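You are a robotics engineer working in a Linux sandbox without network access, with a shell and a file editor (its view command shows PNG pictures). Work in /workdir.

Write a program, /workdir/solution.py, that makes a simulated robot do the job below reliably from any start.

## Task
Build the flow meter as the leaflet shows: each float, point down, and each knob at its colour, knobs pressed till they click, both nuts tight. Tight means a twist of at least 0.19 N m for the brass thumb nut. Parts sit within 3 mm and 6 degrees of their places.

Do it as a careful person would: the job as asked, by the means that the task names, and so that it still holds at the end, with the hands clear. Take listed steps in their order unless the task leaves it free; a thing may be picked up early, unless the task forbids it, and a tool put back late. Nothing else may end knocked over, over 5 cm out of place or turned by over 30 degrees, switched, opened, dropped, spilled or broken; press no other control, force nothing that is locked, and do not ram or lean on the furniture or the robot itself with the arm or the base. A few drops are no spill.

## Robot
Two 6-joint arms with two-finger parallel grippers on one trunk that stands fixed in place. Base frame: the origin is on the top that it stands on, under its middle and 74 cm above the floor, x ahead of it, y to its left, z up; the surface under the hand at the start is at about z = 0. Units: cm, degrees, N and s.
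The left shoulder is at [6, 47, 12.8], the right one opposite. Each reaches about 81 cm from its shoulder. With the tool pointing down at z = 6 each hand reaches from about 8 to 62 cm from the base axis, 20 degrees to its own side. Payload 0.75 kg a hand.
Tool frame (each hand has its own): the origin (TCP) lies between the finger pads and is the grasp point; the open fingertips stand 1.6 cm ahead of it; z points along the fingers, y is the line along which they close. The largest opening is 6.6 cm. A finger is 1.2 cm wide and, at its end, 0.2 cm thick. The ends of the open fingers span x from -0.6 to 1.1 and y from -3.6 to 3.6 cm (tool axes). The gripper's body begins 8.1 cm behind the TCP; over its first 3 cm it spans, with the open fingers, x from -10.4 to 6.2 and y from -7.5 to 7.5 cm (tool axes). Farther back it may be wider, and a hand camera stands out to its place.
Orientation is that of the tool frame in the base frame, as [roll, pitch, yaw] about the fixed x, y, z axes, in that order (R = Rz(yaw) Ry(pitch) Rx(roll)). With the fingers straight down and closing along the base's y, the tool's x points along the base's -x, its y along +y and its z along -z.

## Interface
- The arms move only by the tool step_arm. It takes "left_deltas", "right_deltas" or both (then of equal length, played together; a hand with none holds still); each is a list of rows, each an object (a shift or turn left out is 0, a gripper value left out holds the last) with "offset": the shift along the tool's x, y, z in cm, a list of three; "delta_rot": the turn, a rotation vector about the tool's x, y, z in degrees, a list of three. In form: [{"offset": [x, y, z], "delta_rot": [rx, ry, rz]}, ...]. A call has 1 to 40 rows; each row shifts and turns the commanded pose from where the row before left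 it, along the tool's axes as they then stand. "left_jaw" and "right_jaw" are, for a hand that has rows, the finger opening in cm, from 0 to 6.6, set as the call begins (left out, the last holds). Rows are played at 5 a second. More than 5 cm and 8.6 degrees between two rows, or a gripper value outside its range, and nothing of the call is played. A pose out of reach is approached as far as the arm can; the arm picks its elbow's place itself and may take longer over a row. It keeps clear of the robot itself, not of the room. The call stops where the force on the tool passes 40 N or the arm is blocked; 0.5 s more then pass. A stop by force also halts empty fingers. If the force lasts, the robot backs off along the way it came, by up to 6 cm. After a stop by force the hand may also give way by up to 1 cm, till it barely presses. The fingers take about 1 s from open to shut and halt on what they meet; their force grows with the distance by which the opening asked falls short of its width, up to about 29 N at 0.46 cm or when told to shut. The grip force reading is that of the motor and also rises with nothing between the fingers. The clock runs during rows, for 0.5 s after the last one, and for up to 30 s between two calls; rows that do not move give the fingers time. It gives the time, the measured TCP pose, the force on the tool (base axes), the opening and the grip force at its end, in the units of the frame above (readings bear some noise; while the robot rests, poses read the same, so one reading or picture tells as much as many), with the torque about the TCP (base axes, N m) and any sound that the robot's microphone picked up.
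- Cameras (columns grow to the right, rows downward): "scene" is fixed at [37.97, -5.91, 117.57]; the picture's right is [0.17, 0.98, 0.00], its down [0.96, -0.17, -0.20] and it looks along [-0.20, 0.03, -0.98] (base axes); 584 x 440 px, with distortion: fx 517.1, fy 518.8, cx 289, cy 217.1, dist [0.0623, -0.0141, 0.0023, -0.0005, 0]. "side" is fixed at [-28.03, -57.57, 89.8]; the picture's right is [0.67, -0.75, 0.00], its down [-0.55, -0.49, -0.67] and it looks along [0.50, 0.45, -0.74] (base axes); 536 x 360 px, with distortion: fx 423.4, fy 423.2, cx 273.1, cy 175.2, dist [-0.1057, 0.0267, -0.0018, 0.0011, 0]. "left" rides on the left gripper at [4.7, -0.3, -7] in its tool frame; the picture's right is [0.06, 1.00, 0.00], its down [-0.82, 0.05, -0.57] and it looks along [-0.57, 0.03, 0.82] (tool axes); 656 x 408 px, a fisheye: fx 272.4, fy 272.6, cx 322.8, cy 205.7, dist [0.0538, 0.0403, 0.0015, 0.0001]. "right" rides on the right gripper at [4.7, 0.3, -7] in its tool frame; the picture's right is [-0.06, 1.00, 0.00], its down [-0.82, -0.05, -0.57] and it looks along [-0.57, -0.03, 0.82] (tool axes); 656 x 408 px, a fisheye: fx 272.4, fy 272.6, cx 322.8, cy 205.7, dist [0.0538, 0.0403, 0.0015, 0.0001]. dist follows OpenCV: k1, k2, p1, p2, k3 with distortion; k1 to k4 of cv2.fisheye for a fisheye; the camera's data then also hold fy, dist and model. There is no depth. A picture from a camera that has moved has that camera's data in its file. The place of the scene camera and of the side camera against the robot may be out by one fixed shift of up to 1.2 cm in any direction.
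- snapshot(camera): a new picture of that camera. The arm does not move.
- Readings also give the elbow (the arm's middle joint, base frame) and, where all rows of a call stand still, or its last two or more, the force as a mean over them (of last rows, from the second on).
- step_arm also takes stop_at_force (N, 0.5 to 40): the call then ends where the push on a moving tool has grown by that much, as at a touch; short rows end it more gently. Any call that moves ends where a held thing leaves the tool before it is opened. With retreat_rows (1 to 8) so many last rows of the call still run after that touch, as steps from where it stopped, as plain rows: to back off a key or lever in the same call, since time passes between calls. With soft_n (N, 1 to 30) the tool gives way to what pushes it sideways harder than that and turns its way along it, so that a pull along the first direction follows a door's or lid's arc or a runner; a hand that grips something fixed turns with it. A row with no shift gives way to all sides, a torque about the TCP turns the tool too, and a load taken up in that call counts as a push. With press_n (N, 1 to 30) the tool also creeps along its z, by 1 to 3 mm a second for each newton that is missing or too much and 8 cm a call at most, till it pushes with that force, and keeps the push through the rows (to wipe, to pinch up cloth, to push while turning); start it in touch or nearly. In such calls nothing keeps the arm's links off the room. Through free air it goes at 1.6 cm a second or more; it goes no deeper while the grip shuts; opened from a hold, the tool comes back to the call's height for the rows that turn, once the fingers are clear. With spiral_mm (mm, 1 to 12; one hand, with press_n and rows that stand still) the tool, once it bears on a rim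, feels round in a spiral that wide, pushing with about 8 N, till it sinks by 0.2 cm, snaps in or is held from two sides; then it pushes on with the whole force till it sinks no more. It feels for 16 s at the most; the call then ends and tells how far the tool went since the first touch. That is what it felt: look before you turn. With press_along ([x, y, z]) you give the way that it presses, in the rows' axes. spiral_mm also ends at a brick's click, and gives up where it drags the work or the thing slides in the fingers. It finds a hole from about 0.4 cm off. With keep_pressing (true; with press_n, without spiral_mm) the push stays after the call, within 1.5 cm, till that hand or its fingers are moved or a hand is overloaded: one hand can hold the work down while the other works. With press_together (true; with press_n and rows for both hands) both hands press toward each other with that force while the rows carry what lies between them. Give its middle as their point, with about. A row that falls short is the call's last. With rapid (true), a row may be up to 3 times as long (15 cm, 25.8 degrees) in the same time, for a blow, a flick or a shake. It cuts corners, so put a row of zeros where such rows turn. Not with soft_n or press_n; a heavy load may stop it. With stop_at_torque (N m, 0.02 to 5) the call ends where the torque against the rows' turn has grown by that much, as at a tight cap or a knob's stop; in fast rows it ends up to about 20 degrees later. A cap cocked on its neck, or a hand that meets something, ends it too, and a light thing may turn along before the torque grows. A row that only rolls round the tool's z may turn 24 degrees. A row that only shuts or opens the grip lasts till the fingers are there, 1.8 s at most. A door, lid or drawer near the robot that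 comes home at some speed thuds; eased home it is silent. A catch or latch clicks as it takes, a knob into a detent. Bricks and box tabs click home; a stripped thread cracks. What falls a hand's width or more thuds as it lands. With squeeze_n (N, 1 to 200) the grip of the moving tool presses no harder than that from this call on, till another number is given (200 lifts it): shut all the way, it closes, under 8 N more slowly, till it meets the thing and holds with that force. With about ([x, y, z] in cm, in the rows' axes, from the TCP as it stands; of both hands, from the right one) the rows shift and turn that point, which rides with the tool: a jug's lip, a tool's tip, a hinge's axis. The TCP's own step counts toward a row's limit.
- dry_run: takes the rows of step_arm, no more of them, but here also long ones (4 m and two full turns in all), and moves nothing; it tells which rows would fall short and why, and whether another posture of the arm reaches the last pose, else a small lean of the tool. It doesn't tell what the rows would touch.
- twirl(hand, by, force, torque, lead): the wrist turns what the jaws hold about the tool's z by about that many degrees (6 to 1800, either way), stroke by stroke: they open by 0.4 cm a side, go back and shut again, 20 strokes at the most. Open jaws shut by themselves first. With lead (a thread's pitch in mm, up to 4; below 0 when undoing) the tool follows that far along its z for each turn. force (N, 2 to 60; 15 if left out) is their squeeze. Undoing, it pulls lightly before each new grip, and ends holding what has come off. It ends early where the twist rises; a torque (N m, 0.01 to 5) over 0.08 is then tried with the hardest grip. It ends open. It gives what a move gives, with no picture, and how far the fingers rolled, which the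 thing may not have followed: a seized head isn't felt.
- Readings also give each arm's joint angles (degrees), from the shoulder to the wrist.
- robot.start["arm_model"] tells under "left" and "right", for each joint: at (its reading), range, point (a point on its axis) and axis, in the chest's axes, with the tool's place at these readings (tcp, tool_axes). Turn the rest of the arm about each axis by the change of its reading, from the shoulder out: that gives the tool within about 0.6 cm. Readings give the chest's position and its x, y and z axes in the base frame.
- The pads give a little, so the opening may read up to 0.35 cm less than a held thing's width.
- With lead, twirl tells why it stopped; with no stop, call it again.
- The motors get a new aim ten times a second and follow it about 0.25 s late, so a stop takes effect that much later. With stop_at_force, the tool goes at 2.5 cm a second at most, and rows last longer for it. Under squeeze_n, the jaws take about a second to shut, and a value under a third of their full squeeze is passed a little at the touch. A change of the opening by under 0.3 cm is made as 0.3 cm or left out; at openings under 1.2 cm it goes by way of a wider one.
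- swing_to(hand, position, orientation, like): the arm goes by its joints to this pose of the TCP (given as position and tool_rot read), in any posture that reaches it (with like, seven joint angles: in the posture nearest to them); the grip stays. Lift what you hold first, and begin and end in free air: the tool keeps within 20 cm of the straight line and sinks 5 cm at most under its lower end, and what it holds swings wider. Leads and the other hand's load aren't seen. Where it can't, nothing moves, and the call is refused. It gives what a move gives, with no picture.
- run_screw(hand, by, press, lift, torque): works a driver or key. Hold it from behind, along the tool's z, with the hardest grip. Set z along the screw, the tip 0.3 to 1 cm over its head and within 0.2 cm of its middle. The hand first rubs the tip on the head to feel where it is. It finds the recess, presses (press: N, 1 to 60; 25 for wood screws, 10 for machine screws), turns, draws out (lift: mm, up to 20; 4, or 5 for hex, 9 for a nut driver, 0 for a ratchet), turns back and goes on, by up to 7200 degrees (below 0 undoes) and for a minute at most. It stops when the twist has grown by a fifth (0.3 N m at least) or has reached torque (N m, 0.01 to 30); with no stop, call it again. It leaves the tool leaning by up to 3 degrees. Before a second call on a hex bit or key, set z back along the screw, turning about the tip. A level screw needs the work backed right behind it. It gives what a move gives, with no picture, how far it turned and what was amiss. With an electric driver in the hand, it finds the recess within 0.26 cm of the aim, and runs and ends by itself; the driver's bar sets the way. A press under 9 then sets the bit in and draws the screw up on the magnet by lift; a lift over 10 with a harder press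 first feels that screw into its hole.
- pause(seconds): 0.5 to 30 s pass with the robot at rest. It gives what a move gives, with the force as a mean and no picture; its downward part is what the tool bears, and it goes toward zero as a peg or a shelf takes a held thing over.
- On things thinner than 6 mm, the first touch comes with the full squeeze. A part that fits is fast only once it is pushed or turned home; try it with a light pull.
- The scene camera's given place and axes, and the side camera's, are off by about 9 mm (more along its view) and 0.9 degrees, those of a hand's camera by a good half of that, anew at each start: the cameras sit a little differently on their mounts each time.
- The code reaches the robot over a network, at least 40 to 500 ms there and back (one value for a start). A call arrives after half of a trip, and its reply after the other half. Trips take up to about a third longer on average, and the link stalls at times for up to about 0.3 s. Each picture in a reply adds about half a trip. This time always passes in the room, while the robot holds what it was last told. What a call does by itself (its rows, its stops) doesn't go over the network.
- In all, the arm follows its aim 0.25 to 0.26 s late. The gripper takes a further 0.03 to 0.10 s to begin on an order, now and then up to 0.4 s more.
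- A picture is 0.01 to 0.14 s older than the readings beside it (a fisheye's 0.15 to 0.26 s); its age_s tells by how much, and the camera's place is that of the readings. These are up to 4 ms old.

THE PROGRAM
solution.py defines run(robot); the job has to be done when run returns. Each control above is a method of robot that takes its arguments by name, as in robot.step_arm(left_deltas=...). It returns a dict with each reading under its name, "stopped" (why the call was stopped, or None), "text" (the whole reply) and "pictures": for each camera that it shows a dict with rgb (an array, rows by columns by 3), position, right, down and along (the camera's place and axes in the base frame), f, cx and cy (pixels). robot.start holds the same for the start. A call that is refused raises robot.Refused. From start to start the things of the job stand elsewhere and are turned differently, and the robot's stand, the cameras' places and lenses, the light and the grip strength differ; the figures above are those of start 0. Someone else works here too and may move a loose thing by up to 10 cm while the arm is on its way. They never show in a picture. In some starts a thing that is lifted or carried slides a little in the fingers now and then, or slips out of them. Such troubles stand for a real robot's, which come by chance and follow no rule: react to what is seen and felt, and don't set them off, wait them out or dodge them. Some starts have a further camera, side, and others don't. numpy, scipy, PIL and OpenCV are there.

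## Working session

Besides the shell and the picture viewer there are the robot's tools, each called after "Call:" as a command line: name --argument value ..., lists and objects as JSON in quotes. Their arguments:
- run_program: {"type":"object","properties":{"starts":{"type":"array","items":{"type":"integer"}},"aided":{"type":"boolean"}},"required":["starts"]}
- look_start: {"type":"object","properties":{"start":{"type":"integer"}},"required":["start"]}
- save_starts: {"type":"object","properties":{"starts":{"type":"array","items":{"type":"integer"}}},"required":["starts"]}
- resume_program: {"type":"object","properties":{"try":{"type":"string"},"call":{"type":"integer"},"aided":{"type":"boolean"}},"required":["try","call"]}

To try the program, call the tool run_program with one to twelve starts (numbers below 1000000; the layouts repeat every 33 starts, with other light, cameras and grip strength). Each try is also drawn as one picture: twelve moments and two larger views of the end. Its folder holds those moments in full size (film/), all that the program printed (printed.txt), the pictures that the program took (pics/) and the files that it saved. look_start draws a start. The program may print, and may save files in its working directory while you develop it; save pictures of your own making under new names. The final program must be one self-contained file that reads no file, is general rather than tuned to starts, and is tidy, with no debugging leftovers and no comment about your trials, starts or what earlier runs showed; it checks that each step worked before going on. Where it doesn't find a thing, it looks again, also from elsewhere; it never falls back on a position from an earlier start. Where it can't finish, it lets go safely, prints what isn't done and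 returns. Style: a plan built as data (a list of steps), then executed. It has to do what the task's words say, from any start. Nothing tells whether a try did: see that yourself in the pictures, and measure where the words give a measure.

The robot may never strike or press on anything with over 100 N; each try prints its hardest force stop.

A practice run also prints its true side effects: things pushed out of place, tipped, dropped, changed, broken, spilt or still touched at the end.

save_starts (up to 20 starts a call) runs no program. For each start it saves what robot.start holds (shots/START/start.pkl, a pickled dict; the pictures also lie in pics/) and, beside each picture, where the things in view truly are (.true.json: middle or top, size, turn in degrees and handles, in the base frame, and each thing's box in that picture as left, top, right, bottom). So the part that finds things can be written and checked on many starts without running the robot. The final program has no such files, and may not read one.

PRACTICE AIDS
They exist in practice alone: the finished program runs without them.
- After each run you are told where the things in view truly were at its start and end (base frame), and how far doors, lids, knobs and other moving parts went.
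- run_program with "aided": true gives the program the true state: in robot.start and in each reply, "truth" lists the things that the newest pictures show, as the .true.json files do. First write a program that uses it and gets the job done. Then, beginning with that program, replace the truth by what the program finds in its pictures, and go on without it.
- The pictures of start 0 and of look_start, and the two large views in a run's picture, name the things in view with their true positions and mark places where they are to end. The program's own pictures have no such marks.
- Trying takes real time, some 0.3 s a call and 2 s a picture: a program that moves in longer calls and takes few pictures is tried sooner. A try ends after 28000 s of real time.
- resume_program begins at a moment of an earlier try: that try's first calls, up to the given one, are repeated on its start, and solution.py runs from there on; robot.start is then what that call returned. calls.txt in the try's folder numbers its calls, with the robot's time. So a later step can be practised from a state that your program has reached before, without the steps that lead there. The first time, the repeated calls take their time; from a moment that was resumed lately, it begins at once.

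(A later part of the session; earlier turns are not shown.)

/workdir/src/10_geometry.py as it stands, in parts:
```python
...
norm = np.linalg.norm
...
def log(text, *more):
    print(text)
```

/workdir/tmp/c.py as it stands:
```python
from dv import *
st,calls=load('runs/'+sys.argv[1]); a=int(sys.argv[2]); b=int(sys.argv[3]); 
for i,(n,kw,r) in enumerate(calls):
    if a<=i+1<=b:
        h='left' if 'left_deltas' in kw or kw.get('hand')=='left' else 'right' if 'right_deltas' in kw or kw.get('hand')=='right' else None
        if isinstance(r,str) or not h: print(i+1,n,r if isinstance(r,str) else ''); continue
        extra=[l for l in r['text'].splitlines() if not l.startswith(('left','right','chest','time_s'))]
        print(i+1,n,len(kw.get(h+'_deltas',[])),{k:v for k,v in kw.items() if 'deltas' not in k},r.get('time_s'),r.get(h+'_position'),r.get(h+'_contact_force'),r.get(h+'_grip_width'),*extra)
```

```bash
cd /workdir; awk '/STEP 3/,/no sleeve/' runs/021_start1/log.txt | grep -v stock | cut -c1-170 | head -48; python3 tmp/c.py 021_start1 268 284 | cut -c1-200
```

```text
 208   408 STEP 3 real 284
 209   408 sleeve left cost 3.5 final True lean 30 30 at [ 33.13 -12.21   4.97] opening 2.7
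 212   416   rack 0.96/86 [ 0.06 -0.06 -0.05  0.02 -0.01  0.  ]
 212   416   sleeve 0.73/43 [ 0.08  0.04 -0.05 -0.02 -0.33  0.  ]
 216   421   rack 0.94/70 [ 0.11 -0.1  -0.03  0.02 -0.    0.08]
 216   421   sleeve 0.74/43 [ 0.12  0.03 -0.04 -0.02 -0.09  0.08]
 217   423   grip off [ 0.01  0.05 -0.13 -0.08  0.25  0.34] width 1.14 force 33.3
 221   430   load 0.77/53 [ 0.01  0.01  0.01 -0.07 -0.84  0.04] w 1.13 | err [-0.01 -0.07  0.08] tilt 2/1
 221   430   load 0.77/53 [ 0.05  0.01 -0.05 -0.08 -1.29  0.05] w 1.13 | err [-0.04 -0.03  0.11] tilt 2/1
 221   430   meter 0.95/119 [ 0.04  0.   -0.02  0.05  0.    0.04]
 224   434   load 0.76/52 [ 0.01  0.   -0.01  0.03 -0.15 -0.02] w 1.13 | err [-0.01 -0.06  0.02] tilt 1/0
 224   434   load 0.76/52 [ 0.05  0.   -0.05  0.03 -0.49 -0.02] w 1.13 | err [-0.03 -0.04  0.04] tilt 1/0
 224   434   meter 0.96/136 [ 0.02 -0.02  0.    0.02  0.    0.08]
 231   444   settled [ 0.02 -0.04 11.87  0.04 -0.02] F [-0.9, 0.7, 1.2] 1.13 
 233   447   plunged [ 0.17 -0.   10.73 -0.11 -0.02] F [2.0, -0.9, 1.5] 1.12 
 235   452   push 5 [ 0.08  0.02 -0.03 -0.1   0.06] F [1.3, -0.4, 6.3] 1.12 
 236   453   push 12 [ 0.02  0.01 -0.05 -0.17  0.2 ] F [0.7, 0.8, 16.0] 1.12 
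 237   454   push 16 [-0.03 -0.05 -0.05 -0.51  0.44] F [3.8, -2.8, 15.8] 1.12 
 238   456   release [-0.03 -0.03 -0.04 -0.51  0.53] F [-1.7, 1.2, 1.0] 1.12 
 242   460   seat 0.74/50 [ 0.05 -0.01 -0.04 -0.3  -0.2  -0.  ] | err [-0.   -0.02 -0.01] tilt 0/0
 242   460 STEP 4 real 328
 243   460 sleeve right cost 1.3 final True lean 15 15 at [ 34.9  -29.72   4.97] opening 2.7
 247   471   rack 0.92/89 [ 0.05  0.01 -0.    0.   -0.   -0.03]
 247   471   sleeve 0.76/45 [ 0.05 -0.01 -0.   -0.17 -0.12 -0.03]
 252   477   rack 0.92/86 [ 0.1   0.03 -0.02  0.02 -0.01  0.04]
 252   477   sleeve 0.69/41 [ 0.1  -0.01 -0.02  0.06 -0.47  0.04]
 253   479   grip off [ 0.2  -0.15  0.08 -0.25 -0.63 -0.18] width 1.13 force 32.6
 257   488   load 0.47/31 [ 0.05  0.01  0.07 -0.07 -0.03  0.01] w 1.11 | err [0.03 0.05 1.33] tilt 1/1
 257   488   load 0.56/38 [ 0.57  0.01  0.81  0.07 -1.67 -0.03] w 1.11 | err [-0.08 -0.18  0.5 ] tilt 1/1
 257   488   meter 0.93/215 [ 0.01 -0.02  0.01 -0.09 -0.   -0.03]
 260   492   load 0.52/35 [-0.06  0.01 -0.01  0.09  0.55 -0.03] w 1.11 | err [0.08 0.08 1.3 ] tilt 1/1
 260   492   load 0.55/36 [-0.14  0.    0.11  0.07  1.68 -0.02] w 1.11 | err [0.11 0.13 1.21] tilt 2/1
 260   492   meter 0.93/213 [ 0.02 -0.04 -0.03 -0.12  0.   -0.05]
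 269   505   settled [-0.51  0.17 10.17 -0.13  2.62] F [1.4, -0.1, 0.0] 1.12 
 270   506   plunged [-0.14  0.17  9.53 -0.07  1.52] F [5.6, 10.2, 3.0] 1.12 
 272   511   push 5 [ 0.38  0.07  1.18  0.17 -1.59] F [2.4, 2.7, 14.7] 1.11 
 273   512   push 12 [ 0.37  0.07  1.18  0.17 -1.59] F [2.3, 2.9, 20.7] 1.11 
 274   514   push 16 [ 0.25  0.06  1.03  0.26 -1.48] F [4.3, 5.2, 22.2] 1.12 
 275   515 TROUBLE sleeve: the sleeve does not go all the way down
 280   526 TROUBLE sleeve: the right arm stopped: stopped in row 10 (right hand): the arm was blocked; the commanded pose is now the measured one
 284   530 TROUBLE sleeve: no sleeve is to be seen
268 step_arm 3 {} 503.7 [31.9, 1.27, 21.16] [4.3, 4.0, 3.5] 1.12
269 step_arm 3 {} 505.1 [31.84, 1.21, 21.38] [1.4, -0.1, 0.0] 1.12
270 step_arm 3 {} 506.4 [31.96, 1.38, 20.73] [5.6, 10.2, 3.0] 1.12
271 step_arm 12 {} 509.6 [32.05, 1.26, 12.36] [0.2, -1.3, 16.7] 1.12
272 step_arm 3 {} 511.0 [32.04, 1.25, 12.35] [2.4, 2.7, 14.7] 1.11
273 step_arm 3 {} 512.4 [32.03, 1.24, 12.35] [2.3, 2.9, 20.7] 1.11
274 step_arm 3 {} 513.7 [32.0, 1.13, 12.2] [4.3, 5.2, 22.2] 1.12
275 step_arm 3 {} 515.1 [31.99, 1.15, 12.19] [-1.3, -2.9, 5.5] 1.12
276 pause 
277 step_arm 2 {} 517.5 [29.56, 51.66, 26.94] [-3.2, -1.7, -4.0] 6.54
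278 pause 
279 step_arm 16 {} 522.8 [32.01, 1.36, 23.19] [-4.1, -10.8, -4.9] 1.11
280 step_arm 15 {} 525.5 [29.32, 1.17, 21.08] [-1.4, -5.2, -2.4] 0.0 stops so far: 1 stopped in row 10 (right hand): the arm was blocked; the commanded pose is now the measured one
281 pause 
282 step_arm 2 {} 527.9 [29.7, 51.57, 27.58] [-3.1, -0.5, -4.2] 6.54 stops so far: 1
283 pause 
284 step_arm 2 {} 530.3 [32.1, 0.05, 22.19] [-4.2, -8.2, -2.9] 0.0 stops so far: 1
```

```bash
cd /workdir; cat > tmp/lg.py <<'E'
import sys,re,numpy as np
for d in sys.argv[1:]:
    name=''; prev=None
    for l in open(f'/workdir/runs/{d}/log.txt'):
        if ' cost ' in l: name=l[11:].split(' cost')[0]
        m=re.search(r'err \[([^\]]*)\]',l)
        if 'TROUBLE' in l: print(d,l.rstrip()[:150])
        if m:
            e=np.array(m.group(1).split(),float)
            if np.linalg.norm(e)>(.45 if 'stock' in l else .25) and not ' nut 0.' in l: print(d[-3:],name,re.sub(r' +',' ',l.rstrip())[:150])
E
python3 tmp/lg.py 021_start5 021_start8; grep -h " seat " runs/021_start5/log.txt runs/021_start8/log.txt | sed 's/  */ /g' | cut -d' ' -f4- | cut -c1-100
```

```text
rt5   106 244 stock yellow knob loose [19.13 36.98 1.04] tilt 0 | err [-0.59 -0.27 0.14] tilt 0/0
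rt5   106 244 stock blue knob loose [13.45 25.78 1.01] tilt 0 | err [-0.37 -0.37 0.11] tilt 0/0
rt5   106 244 stock red float loose [39.73 33.57 1.15] tilt 0 | err [-0.49 0.12 0.05] tilt 0/0
rt5   106 244 stock blue float loose [34.15 43.17 1.17] tilt 0 | err [-0.66 0.02 0.07] tilt 0/0
rt5   106 244 stock stopper loose [ 39.24 -40.38 2.39] tilt 0 | err [0.82 0.08 0.09] tilt 0/0
rt5   106 244 stock stopper loose [ 32.09 -34.98 2.38] tilt 0 | err [ 0.67 -0.02 0.08] tilt 0/0
rt5 red knob left  111 263 red knob 0.94/41 [ 0.08 0.02 -0.03 -0.02 -0.05 -0. ] | err [-0.23 -0.22 0.08] tilt 0/0
rt5 red knob left  115 268 red knob 0.92/40 [ 0.02 0.02 -0.03 -0. -0.02 -0. ] | err [-0.2 -0.23 0.05] tilt 0/0
rt5 yellow knob left  143 309 yellow knob 0.95/42 [ 0.09 0.05 -0.02 -0.01 -0.04 -0. ] | err [-0.49 -0.26 0.12] tilt 0/0
rt5 yellow knob left  147 314 yellow knob 0.90/39 [ 0.02 -0.01 -0.04 0. -0.02 -0. ] | err [-0.48 -0.28 0.08] tilt 0/0
rt5 blue knob left  185 366 blue knob 0.94/41 [ 0.05 0.06 -0.02 0.01 -0.03 -0. ] | err [-0.3 -0.4 0.1] tilt 0/0
rt5 blue knob left  189 371 blue knob 0.88/39 [ 0.05 -0.01 -0. -0. 0. -0. ] | err [-0.3 -0.45 0.09] tilt 0/0
rt5 blue knob left  194 380 load 0.65/23 [ 0.01 0. 0.04 0.02 -0.19 -0. ] w 1.86 | err [ 0.13 -0.22 0.08] tilt 1/1
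rt5 blue knob left  194 380 load 0.67/24 [ 0.01 0. 0.05 0.01 -1.78 -0. ] w 1.86 | err [ 0.13 -0.22 0.07] tilt 1/1
rt5 tube left  357 626 load 0.64/43 [-0.01 -0.01 0.01 0.46 -1.19 -0.01] w 1.88 | err [ 0.2 -0.14 -0.14] tilt 1/1
rt5 tube left  360 629 load 0.68/46 [ 0.02 -0. -0.02 0.2 -0.15 -0. ] w 1.88 | err [ 0.18 -0.08 -0.16] tilt 0/1
rt5 tube left  374 647 load 0.72/50 [ 0.01 0.01 -0.01 0.08 -0.06 -0. ] w 1.88 | err [ 0.2 -0.13 -0.14] tilt 0/0
rt5 red float left  394 674 red float 0.71/25 [ 0.05 0.02 -0.02 0.01 -0.04 0. ] | err [-0.44 0.13 0.04] tilt 0/0
rt5 red float left  399 681 red float 0.48/17 [ 0. -0.03 -0.01 0.03 -0.01 0. ] | err [-0.45 0.1 0.02] tilt 0/0
rt5 yellow float left  423 714 yellow float 0.82/30 [-0.26 -0.08 -0.02 -0.01 -0.05 0. ] | err [-0.3 -0.12 0.01] tilt 1/0
rt5 yellow float left  427 719 yellow float 0.54/20 [ 0.03 -0.02 -0.01 0.03 -0.01 0. ] | err [-0.29 -0.16 0. ] tilt 1/0
rt5 blue float left  450 753 blue float 0.62/22 [ 0.03 -0.01 -0.01 0.01 -0.03 0. ] | err [-0.64 0. 0.06] tilt 0/0
rt5 blue float left  455 759 blue float 0.50/18 [ 0.03 0.01 -0.01 0.01 -0.01 0. ] | err [-0.61 0.01 0.05] tilt 0/0
rt5 stopper left  493 812 load 0.59/31 [-0.08 0.01 0.2 0.06 2.27 -0. ] w 2.12 | err [ 0.14 -0.19 -0.15] tilt 2/1
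rt5 stopper right  508 837 stopper 0.89/53 [ 0.18 -0.09 0.06 0.03 0.03 0. ] | err [ 0.88 -0.01 0.14] tilt 0/0
rt5 stopper right  513 843 stopper 0.73/52 [-0. -0.02 0.1 -0.02 0.02 -0. ] | err [ 0.88 -0.03 0.23] tilt 0/0
rt5 stopper right  537 882 stopper 0.84/46 [ 0.14 -0.07 0.05 -0.02 0.06 0. ] | err [ 0.91 -0.06 0.14] tilt 0/0
rt5 stopper right  542 888 stopper 0.84/49 [ 0.06 0. 0.09 -0.01 0.04 0. ] | err [ 0.96 -0.08 0.23] tilt 0/0
rt5 stopper right  550 903 load 0.58/34 [ 0.01 -0. -0.01 -0.01 -0.25 0. ] w 2.12 | err [0.18 0.12 0.14] tilt 2/1
rt5 stopper right  550 903 load 0.58/34 [ 0.01 -0. -0.02 -0.01 -0.38 0. ] w 2.12 | err [0.17 0.12 0.15] tilt 2/1
021_start5  565   921 TROUBLE backing plate: the right arm finds no free way
rt5 head bar left  605 991 head bar 0.79/92 [-0.08 0.05 0.09 0.21 -0. 0.06] | err [ 0.05 -0.23 0.09] tilt 0/0
rt5 head bar left  609 996 head bar 0.73/86 [ 0.01 0. 0.05 -0.01 -0.01 -0.02] | err [ 0.05 -0.24 0.14] tilt 0/0
021_start5  686  1096 TROUBLE nut: the right arm stopped: out of reach
021_start5 1045  1725 TROUBLE nut: a nut does not come tight
rt8 red knob left  121 289 load 0.57/22 [-0.09 0.01 0.23 -0.02 0.13 -0. ] w 1.89 | err [ 0.07 -0.19 -0.17] tilt 0/0
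rt8 red knob left  124 292 load 0.61/23 [ 0. 0. -0.01 -0.02 0.04 -0. ] w 1.89 | err [ 0.07 -0.26 -0.14] tilt 0/0
rt8 red knob left  124 292 load 0.62/24 [ 0.02 0. -0.02 -0.02 -0.25 -0. ] w 1.89 | err [ 0.07 -0.25 -0.13] tilt 0/0
rt8 yellow knob left  149 330 yellow knob 0.92/41 [ 0.06 0.12 -0.02 0.03 -0.04 -0. ] | err [-0.12 -0.23 0.08] tilt 0/0
rt8 yellow knob left  153 335 yellow knob 0.83/37 [ 0.04 0. -0.02 0. -0. -0. ] | err [-0.13 -0.27 0.06] tilt 0/0
rt8 yellow knob left  158 345 load 0.65/23 [-0.11 0. 0.17 -0.01 2.52 -0. ] w 1.86 | err [ 0.06 -0.27 -0.16] tilt 3/0
rt8 yellow knob left  161 349 load 0.67/24 [-0.06 -0. 0.08 -0.02 1.49 0. ] w 1.86 | err [ 0.06 -0.27 -0.09] tilt 1/0
rt8 blue knob left  183 401 blue knob 0.94/41 [ 0.09 0.06 -0.02 -0.02 -0.03 0. ] | err [-0.13 -0.21 0.04] tilt 0/0
rt8 blue knob left  188 408 blue knob 0.84/37 [ 0.02 -0.01 0.01 -0.01 -0. 0. ] | err [-0.13 -0.22 0.05] tilt 0/0
rt8 red float left  404 764 load 0.92/17 [-0.01 0. 0.01 -0. 0.02 -0. ] w 1.11 | err [ 0.11 -0.16 -0.16] tilt 0/3
021_start8  420   788 TROUBLE yellow float: the yellow float is not where it was
rt8 yellow float left  506 963 load 0.88/16 [ 0. 0. 0.02 -0. -0.2 -0. ] w 1.11 | err [ 0.09 -0.19 -0.2 ] tilt 0/4
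rt8 yellow float left  506 963 load 0.88/16 [ 0. 0. 0.02 -0. -0.44 -0. ] w 1.11 | err [ 0.09 -0.19 -0.21] tilt 0/4
rt8 blue float left  523 988 blue float 0.65/23 [ 0.06 0.04 -0.02 0.01 -0.03 0. ] | err [-0.22 -0.1 0.07] tilt 0/0
rt8 stopper right  587 1098 stopper 0.85/47 [ 0.02 0.01 0. 0.02 -0.05 0. ] | err [0.29 0.02 0.12] tilt 0/0
rt8 stopper right  592 1106 stopper 0.88/52 [ 0.09 0.02 -0.04 0.1 -0.07 0. ] | err [0.37 0.06 0.08] tilt 0/0
rt8 stopper right  631 1165 load 0.50/28 [-0.01 0. -0. 0.02 0.22 -0. ] w 2.13 | err [0.17 0.1 0.16] tilt 0/1
rt8 stopper right  631 1165 load 0.50/28 [-0.01 0. 0. 0.02 0.35 -0. ] w 2.13 | err [0.17 0.11 0.15] tilt 0/1
021_start8  642  1179 TROUBLE backing plate: the right arm finds no free way
rt8 head bar right  685 1258 load 0.60/71 [ 0.01 0. 0.01 0.01 -0.1 -0.02] w 4.37 | err [ 0.19 -0.18 0.07] tilt 0/1
rt8 head bar right  685 1258 load 0.60/71 [ 0.01 0. 0.01 0.01 -0.11 -0.02] w 4.37 | err [ 0.19 -0.18 0.07] tilt 0/1
seat 0.84/37 [ 0.03 -0.09 0.02 -0.06 0.06 -0. ] | err [-0.04 -0.16 -0.05] tilt 0/0
seat 0.82/36 [-0.02 -0.07 -0.01 -0.12 0.09 0. ] | err [ 0.01 -0.18 -0.09] tilt 0/0
seat 0.86/38 [ 0.05 -0.06 0.06 -0.06 0.03 -0. ] | err [ 0.15 -0.15 0.01] tilt 0/0
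seat 0.82/56 [ 0.03 -0. 0. -0.11 0.04 -0. ] | err [-0.12 0.02 0.01] tilt 0/0
seat 0.85/55 [-0.01 0.06 -0.08 0.15 0.04 -0. ] | err [ 0.15 0.03 -0.05] tilt 0/0
seat 0.67/36 [ 0.02 0.01 -0.04 0.21 -0.08 0. ] | err [-0.04 -0.01 -0.02] tilt 0/0
seat 0.71/38 [ 0.03 0.06 0.01 -0.2 -0.32 -0. ] | err [ 0.05 -0.07 -0.01] tilt 0/0
seat 0.75/41 [-0. 0.01 -0.12 -0.03 -0.16 0. ] | err [ 0.11 0.01 -0.11] tilt 0/0
seat 0.48/10 [ 0.03 0.04 -0.04 -0.32 0.2 0. ] | err [-0.03 0.03 -0.02] tilt 0/0
seat 0.65/12 [-0.04 0.02 -0.15 -0.17 -0.33 0. ] | err [-0.03 -0.07 -0.13] tilt 0/0
seat 0.64/12 [-0.08 0.04 -0.22 -0.32 -0.61 -0. ] | err [ 0.14 0.04 -0.2 ] tilt 1/0
seat 0.82/47 [ 0.01 -0.01 0.08 -0.56 -0.09 0. ] | err [-0.05 -0.11 0.11] tilt 1/0
seat 0.74/49 [ 0.04 0.07 0.09 0.46 -0.23 0. ] | err [0.03 0.06 0.13] tilt 0/0
seat 0.83/47 [-0. 0.08 0.12 0.42 -0.34 -0. ] | err [0.1 0.08 0.15] tilt 0/0
seat 0.72/32 [ 0.09 -0. 0.04 0.25 -0. -0.05] | err [-0.03 -0.07 0.02] tilt 0/0
seat 0.73/73 [ 0.02 0.15 0.08 -0.33 0.06 -0.06] | err [0.03 0.13 0.11] tilt 0/0
seat 0.84/71 [ 0.06 -0.09 0.61 -0.71 -0.28 0. ]
seat 0.77/66 [ 0.07 0.1 0.62 0.19 -0.28 -0. ]
seat 0.76/34 [-0.01 -0.1 0.01 -0.19 0.16 0. ] | err [-0.01 -0.18 -0.08] tilt 0/0
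seat 0.77/34 [-0. -0.08 -0.04 0.04 0.1 0. ] | err [ 0.04 -0.18 -0.13] tilt 0/0
seat 0.82/36 [ 0.04 -0.06 0.04 0.01 0.12 -0. ] | err [ 0.11 -0.16 -0.08] tilt 0/0
seat 0.65/44 [0.05 0. 0.06 0.52 0.11 0. ] | err [-0. -0.1 0.06] tilt 1/0
seat 0.78/51 [ 0.01 0.07 0.06 0.21 0.59 -0. ] | err [0.12 0.01 0.1 ] tilt 1/0
seat 0.64/36 [ 0.04 0.03 0.05 0.54 -0.2 -0. ] | err [ 0.03 -0.04 0.04] tilt 1/0
seat 0.72/39 [ 0. -0. 0.07 -0.31 0.01 -0. ] | err [ 0.06 -0.04 0.05] tilt 0/0
seat 0.64/34 [-0.06 -0.02 0. -0.35 0.78 0. ] | err [ 0.1 -0.05 -0.01] tilt 1/0
seat 0.71/14 [-0.07 -0.01 -0.13 0.06 -0.59 -0. ] | err [ 0.02 -0.05 -0.13] tilt 1/0
seat 0.54/10 [-0. 0.02 -0.08 -0.19 0.01 0. ] | err [-0.05 0. -0.1 ] tilt 0/0
seat 0.49/9 [-0.06 0.04 -0.15 -0.36 -0.48 -0. ] | err [ 0.15 -0.01 -0.13] tilt 1/0
seat 0.76/44 [0.05 0.03 0.09 0.48 0.06 0. ] | err [0.01 0.04 0.1 ] tilt 0/0
seat 0.50/28 [ 0.04 0.03 0.03 0.09 0.5 -0. ] | err [0.05 0.07 0.05] tilt 1/0
seat 0.47/27 [0.02 0.07 0.03 0.69 0.13 0. ] | err [0.05 0.07 0.08] tilt 1/0
seat 0.85/53 [ 0.05 0.05 0.05 -0.2 0.42 0.08] | err [0.01 0.09 0.08] tilt 0/0
seat 0.69/70 [-0.07 -0.02 0.11 0.19 -0.7 0.07] | err [0.11 0.01 0.12] tilt 1/0
seat 0.80/73 [ 0.06 0.12 0.56 -0.14 0.4 -0. ]
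seat 0.84/71 [ 0.09 0.07 0.61 0.37 0.27 -0. ]
```

```bash
cd /workdir && ls -la . src tmp | head -150 && wc -l src/*.py
```

```text
.:
total 240
drwxr-xr-x  9 agent agent  4096 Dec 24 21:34 .
drwxr-xr-x 22 root  root   4096 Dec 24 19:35 ..
drwxr-xr-x  2 agent agent  4096 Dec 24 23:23 __pycache__
-rw-r--r--  1 agent agent   567 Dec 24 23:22 build.py
-rw-r--r--  1 agent agent 88851 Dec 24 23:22 core.py
-rw-r--r--  1 agent agent  6160 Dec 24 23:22 devlib.py
-rw-r--r--  1 agent agent  4064 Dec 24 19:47 lib0.py
-rw-r--r--  1 agent agent  2203 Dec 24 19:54 lib1.py
drwxr-xr-x  2 agent agent  4096 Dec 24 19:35 pics
drwxr-xr-x 41 agent agent  4096 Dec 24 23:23 runs
drwxr-xr-x 35 agent agent  4096 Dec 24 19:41 shots
-rw-r--r--  1 agent agent 89058 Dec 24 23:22 solution.py
drwxr-xr-x  2 agent agent  4096 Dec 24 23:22 src
drwxr-xr-x  3 agent agent  4096 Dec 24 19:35 start0
drwxr-xr-x  3 agent agent  4096 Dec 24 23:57 tmp

src:
total 116
drwxr-xr-x 2 agent agent  4096 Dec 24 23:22 .
drwxr-xr-x 9 agent agent  4096 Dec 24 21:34 ..
-rw-r--r-- 1 agent agent  3152 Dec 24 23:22 10_geometry.py
-rw-r--r-- 1 agent agent  9000 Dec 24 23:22 20_arm.py
-rw-r--r-- 1 agent agent  4083 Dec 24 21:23 25_view.py
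-rw-r--r-- 1 agent agent  7044 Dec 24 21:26 30_space.py
-rw-r--r-- 1 agent agent  6733 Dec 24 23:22 35_shapes.py
-rw-r--r-- 1 agent agent  3947 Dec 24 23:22 40_models.py
-rw-r--r-- 1 agent agent  6551 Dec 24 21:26 45_fit.py
-rw-r--r-- 1 agent agent  7606 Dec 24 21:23 50_search.py
-rw-r--r-- 1 agent agent  3381 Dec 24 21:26 52_finder.py
-rw-r--r-- 1 agent agent  3469 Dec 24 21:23 55_calibration.py
-rw-r--r-- 1 agent agent  3224 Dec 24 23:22 60_bench.py
-rw-r--r-- 1 agent agent  6323 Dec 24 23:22 65_survey.py
-rw-r--r-- 1 agent agent  6614 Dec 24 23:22 70_grips.py
-rw-r--r-- 1 agent agent 12848 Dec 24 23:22 80_skills.py
-rw-r--r-- 1 agent agent  1532 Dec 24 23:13 90_plan.py
-rw-r--r-- 1 agent agent  3344 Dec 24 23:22 95_run.py

tmp:
total 678256
drwxr-xr-x 3 agent agent      4096 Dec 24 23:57 .
drwxr-xr-x 9 agent agent      4096 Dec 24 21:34 ..
-rw-r--r-- 1 agent agent      6602 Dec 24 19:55 Ms.pkl
drwxr-xr-x 2 agent agent      4096 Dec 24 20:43 __pycache__
-rw-r--r-- 1 agent agent    745013 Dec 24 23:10 a.png
-rw-r--r-- 1 agent agent   4531586 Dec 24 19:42 all0.png
-rw-r--r-- 1 agent agent   4658921 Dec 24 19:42 all1.png
-rw-r--r-- 1 agent agent   3505892 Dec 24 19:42 all2.png
-rw-r--r-- 1 agent agent     84786 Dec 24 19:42 allt.pkl
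-rw-r--r-- 1 agent agent   1424095 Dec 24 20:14 b.png
-rw-r--r-- 1 agent agent       642 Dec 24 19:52 b1.py
-rw-r--r-- 1 agent agent      2903 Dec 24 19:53 b2.py
-rw-r--r-- 1 agent agent      2812 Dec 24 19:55 b3.py
-rw-r--r-- 1 agent agent      1194 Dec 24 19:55 b4.py
-rw-r--r-- 1 agent agent      1970 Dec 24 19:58 bases.pkl
-rw-r--r-- 1 agent agent   2598815 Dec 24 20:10 c.png
-rw-r--r-- 1 agent agent       677 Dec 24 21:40 c.py
-rw-r--r-- 1 agent agent      1464 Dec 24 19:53 c1.py
-rw-r--r-- 1 agent agent     23534 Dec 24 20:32 c2.pkl
-rw-r--r-- 1 agent agent       655 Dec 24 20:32 c2.py
-rw-r--r-- 1 agent agent     57222 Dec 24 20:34 c3.pkl
-rw-r--r-- 1 agent agent      2917 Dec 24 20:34 c3.py
-rw-r--r-- 1 agent agent      1700 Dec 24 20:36 c4.py
-rw-r--r-- 1 agent agent  28468620 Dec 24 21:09 cal0.pkl
-rw-r--r-- 1 agent agent       568 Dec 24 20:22 cal0.py
-rw-r--r-- 1 agent agent  28468628 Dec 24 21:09 cal13.pkl
-rw-r--r-- 1 agent agent  28468622 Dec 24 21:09 cal19.pkl
-rw-r--r-- 1 agent agent  28468621 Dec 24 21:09 cal28.pkl
-rw-r--r-- 1 agent agent  28468612 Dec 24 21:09 cal29.pkl
-rw-r--r-- 1 agent agent  28468630 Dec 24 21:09 cal3.pkl
-rw-r--r-- 1 agent agent  28468623 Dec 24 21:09 cal4.pkl
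-rw-r--r-- 1 agent agent  28468614 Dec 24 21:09 cal8.pkl
-rw-r--r-- 1 agent agent  28514430 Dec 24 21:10 calb0.pkl
-rw-r--r-- 1 agent agent  28513906 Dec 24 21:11 calb13.pkl
-rw-r--r-- 1 agent agent  28513900 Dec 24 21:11 calb19.pkl
-rw-r--r-- 1 agent agent  28511967 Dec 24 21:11 calb28.pkl
-rw-r--r-- 1 agent agent  28514002 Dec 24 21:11 calb29.pkl
-rw-r--r-- 1 agent agent  28512844 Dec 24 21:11 calb3.pkl
-rw-r--r-- 1 agent agent  28513789 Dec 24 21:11 calb4.pkl
-rw-r--r-- 1 agent agent  28512492 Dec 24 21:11 calb8.pkl
-rw-r--r-- 1 agent agent       606 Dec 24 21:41 cc.py
-rw-r--r-- 1 agent agent   2591240 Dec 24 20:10 d.png
-rw-r--r-- 1 agent agent      1370 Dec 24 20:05 d1.py
-rw-r--r-- 1 agent agent       701 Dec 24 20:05 d2.py
-rw-r--r-- 1 agent agent       666 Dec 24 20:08 d3.py
-rw-r--r-- 1 agent agent      4097 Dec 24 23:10 dv.py
-rw-r--r-- 1 agent agent   2483809 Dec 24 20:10 e.png
-rw-r--r-- 1 agent agent       343 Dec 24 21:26 ed.py
-rw-r--r-- 1 agent agent      2058 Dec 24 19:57 f1.py
-rw-r--r-- 1 agent agent      1095 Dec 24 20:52 fake.py
-rw-r--r-- 1 agent agent      1450 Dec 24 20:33 fg.py
-rw-r--r-- 1 agent agent      1060 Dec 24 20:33 fg2.py
-rw-r--r-- 1 agent agent      1379 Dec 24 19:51 g.py
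-rw-r--r-- 1 agent agent      2292 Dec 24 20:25 gather.py
-rw-r--r-- 1 agent agent       590 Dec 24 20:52 gather2.py
-rw-r--r-- 1 agent agent       732 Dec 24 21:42 head.py
-rw-r--r-- 1 agent agent      3686 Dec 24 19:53 init.pkl
-rw-r--r-- 1 agent agent      1846 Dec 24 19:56 k1.py
-rw-r--r-- 1 agent agent       899 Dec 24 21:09 k2.py
-rw-r--r-- 1 agent agent       795 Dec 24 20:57 k3.py
-rw-r--r-- 1 agent agent       972 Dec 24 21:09 k4.py
-rw-r--r-- 1 agent agent      1631 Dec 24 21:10 k5.py
-rw-r--r-- 1 agent agent      1358 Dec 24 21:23 k6.py
-rw-r--r-- 1 agent agent       979 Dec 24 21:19 k7.py
-rw-r--r-- 1 agent agent      1396 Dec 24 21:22 k8.py
-rw-r--r-- 1 agent agent       750 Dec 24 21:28 lay0.pkl
-rw-r--r-- 1 agent agent       750 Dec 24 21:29 lay1.pkl
-rw-r--r-- 1 agent agent       750 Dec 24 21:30 lay10.pkl
-rw-r--r-- 1 agent agent       750 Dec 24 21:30 lay11.pkl
-rw-r--r-- 1 agent agent       750 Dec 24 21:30 lay12.pkl
-rw-r--r-- 1 agent agent       750 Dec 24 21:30 lay13.pkl
-rw-r--r-- 1 agent agent       750 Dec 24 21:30 lay14.pkl
-rw-r--r-- 1 agent agent       750 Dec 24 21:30 lay15.pkl
-rw-r--r-- 1 agent agent       750 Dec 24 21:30 lay16.pkl
-rw-r--r-- 1 agent agent       642 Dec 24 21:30 lay17.pkl
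-rw-r--r-- 1 agent agent       750 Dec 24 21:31 lay18.pkl
-rw-r--r-- 1 agent agent       750 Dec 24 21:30 lay19.pkl
-rw-r--r-- 1 agent agent       750 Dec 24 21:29 lay2.pkl
-rw-r--r-- 1 agent agent       750 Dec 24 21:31 lay20.pkl
-rw-r--r-- 1 agent agent       750 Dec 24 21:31 lay21.pkl
-rw-r--r-- 1 agent agent       750 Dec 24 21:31 lay22.pkl
-rw-r--r-- 1 agent agent       750 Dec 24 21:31 lay23.pkl
-rw-r--r-- 1 agent agent       750 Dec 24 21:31 lay24.pkl
-rw-r--r-- 1 agent agent       750 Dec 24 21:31 lay25.pkl
-rw-r--r-- 1 agent agent       750 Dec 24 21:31 lay26.pkl
-rw-r--r-- 1 agent agent       750 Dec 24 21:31 lay27.pkl
-rw-r--r-- 1 agent agent       696 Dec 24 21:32 lay28.pkl
-rw-r--r-- 1 agent agent       750 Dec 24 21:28 lay29.pkl
-rw-r--r-- 1 agent agent       750 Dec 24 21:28 lay3.pkl
-rw-r--r-- 1 agent agent       750 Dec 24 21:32 lay30.pkl
-rw-r--r-- 1 agent agent       750 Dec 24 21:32 lay31.pkl
-rw-r--r-- 1 agent agent       750 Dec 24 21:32 lay32.pkl
-rw-r--r-- 1 agent agent       750 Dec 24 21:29 lay4.pkl
-rw-r--r-- 1 agent agent       750 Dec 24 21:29 lay5.pkl
-rw-r--r-- 1 agent agent       750 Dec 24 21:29 lay6.pkl
-rw-r--r-- 1 agent agent       750 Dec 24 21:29 lay7.pkl
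-rw-r--r-- 1 agent agent       750 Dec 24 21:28 lay8.pkl
-rw-r--r-- 1 agent agent       750 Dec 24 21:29 lay9.pkl
-rw-r--r-- 1 agent agent       478 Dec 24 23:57 lg.py
-rw-r--r-- 1 agent agent   1738246 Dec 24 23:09 m.png
-rw-r--r-- 1 agent agent       422 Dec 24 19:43 m.py
-rw-r--r-- 1 agent agent       795 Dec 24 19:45 mont.py
-rw-r--r-- 1 agent agent    188408 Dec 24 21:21 o.txt
-rw-r--r-- 1 agent agent       730 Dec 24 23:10 o1.py
-rw-r--r-- 1 agent agent      2795 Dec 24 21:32 o1.txt
-rw-r--r-- 1 agent agent      1322 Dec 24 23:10 o2.py
-rw-r--r-- 1 agent agent      2642 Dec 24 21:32 o2.txt
-rw-r--r-- 1 agent agent      2337 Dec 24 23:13 p1.py
  112 src/10_geometry.py
  180 src/20_arm.py
   91 src/25_view.py
  152 src/30_space.py
  152 src/35_shapes.py
   60 src/40_models.py
  130 src/45_fit.py
  145 src/50_search.py
   67 src/52_finder.py
   70 src/55_calibration.py
   70 src/60_bench.py
  129 src/65_survey.py
  133 src/70_grips.py
  281 src/80_skills.py
   39 src/90_plan.py
   82 src/95_run.py
 1893 total
```

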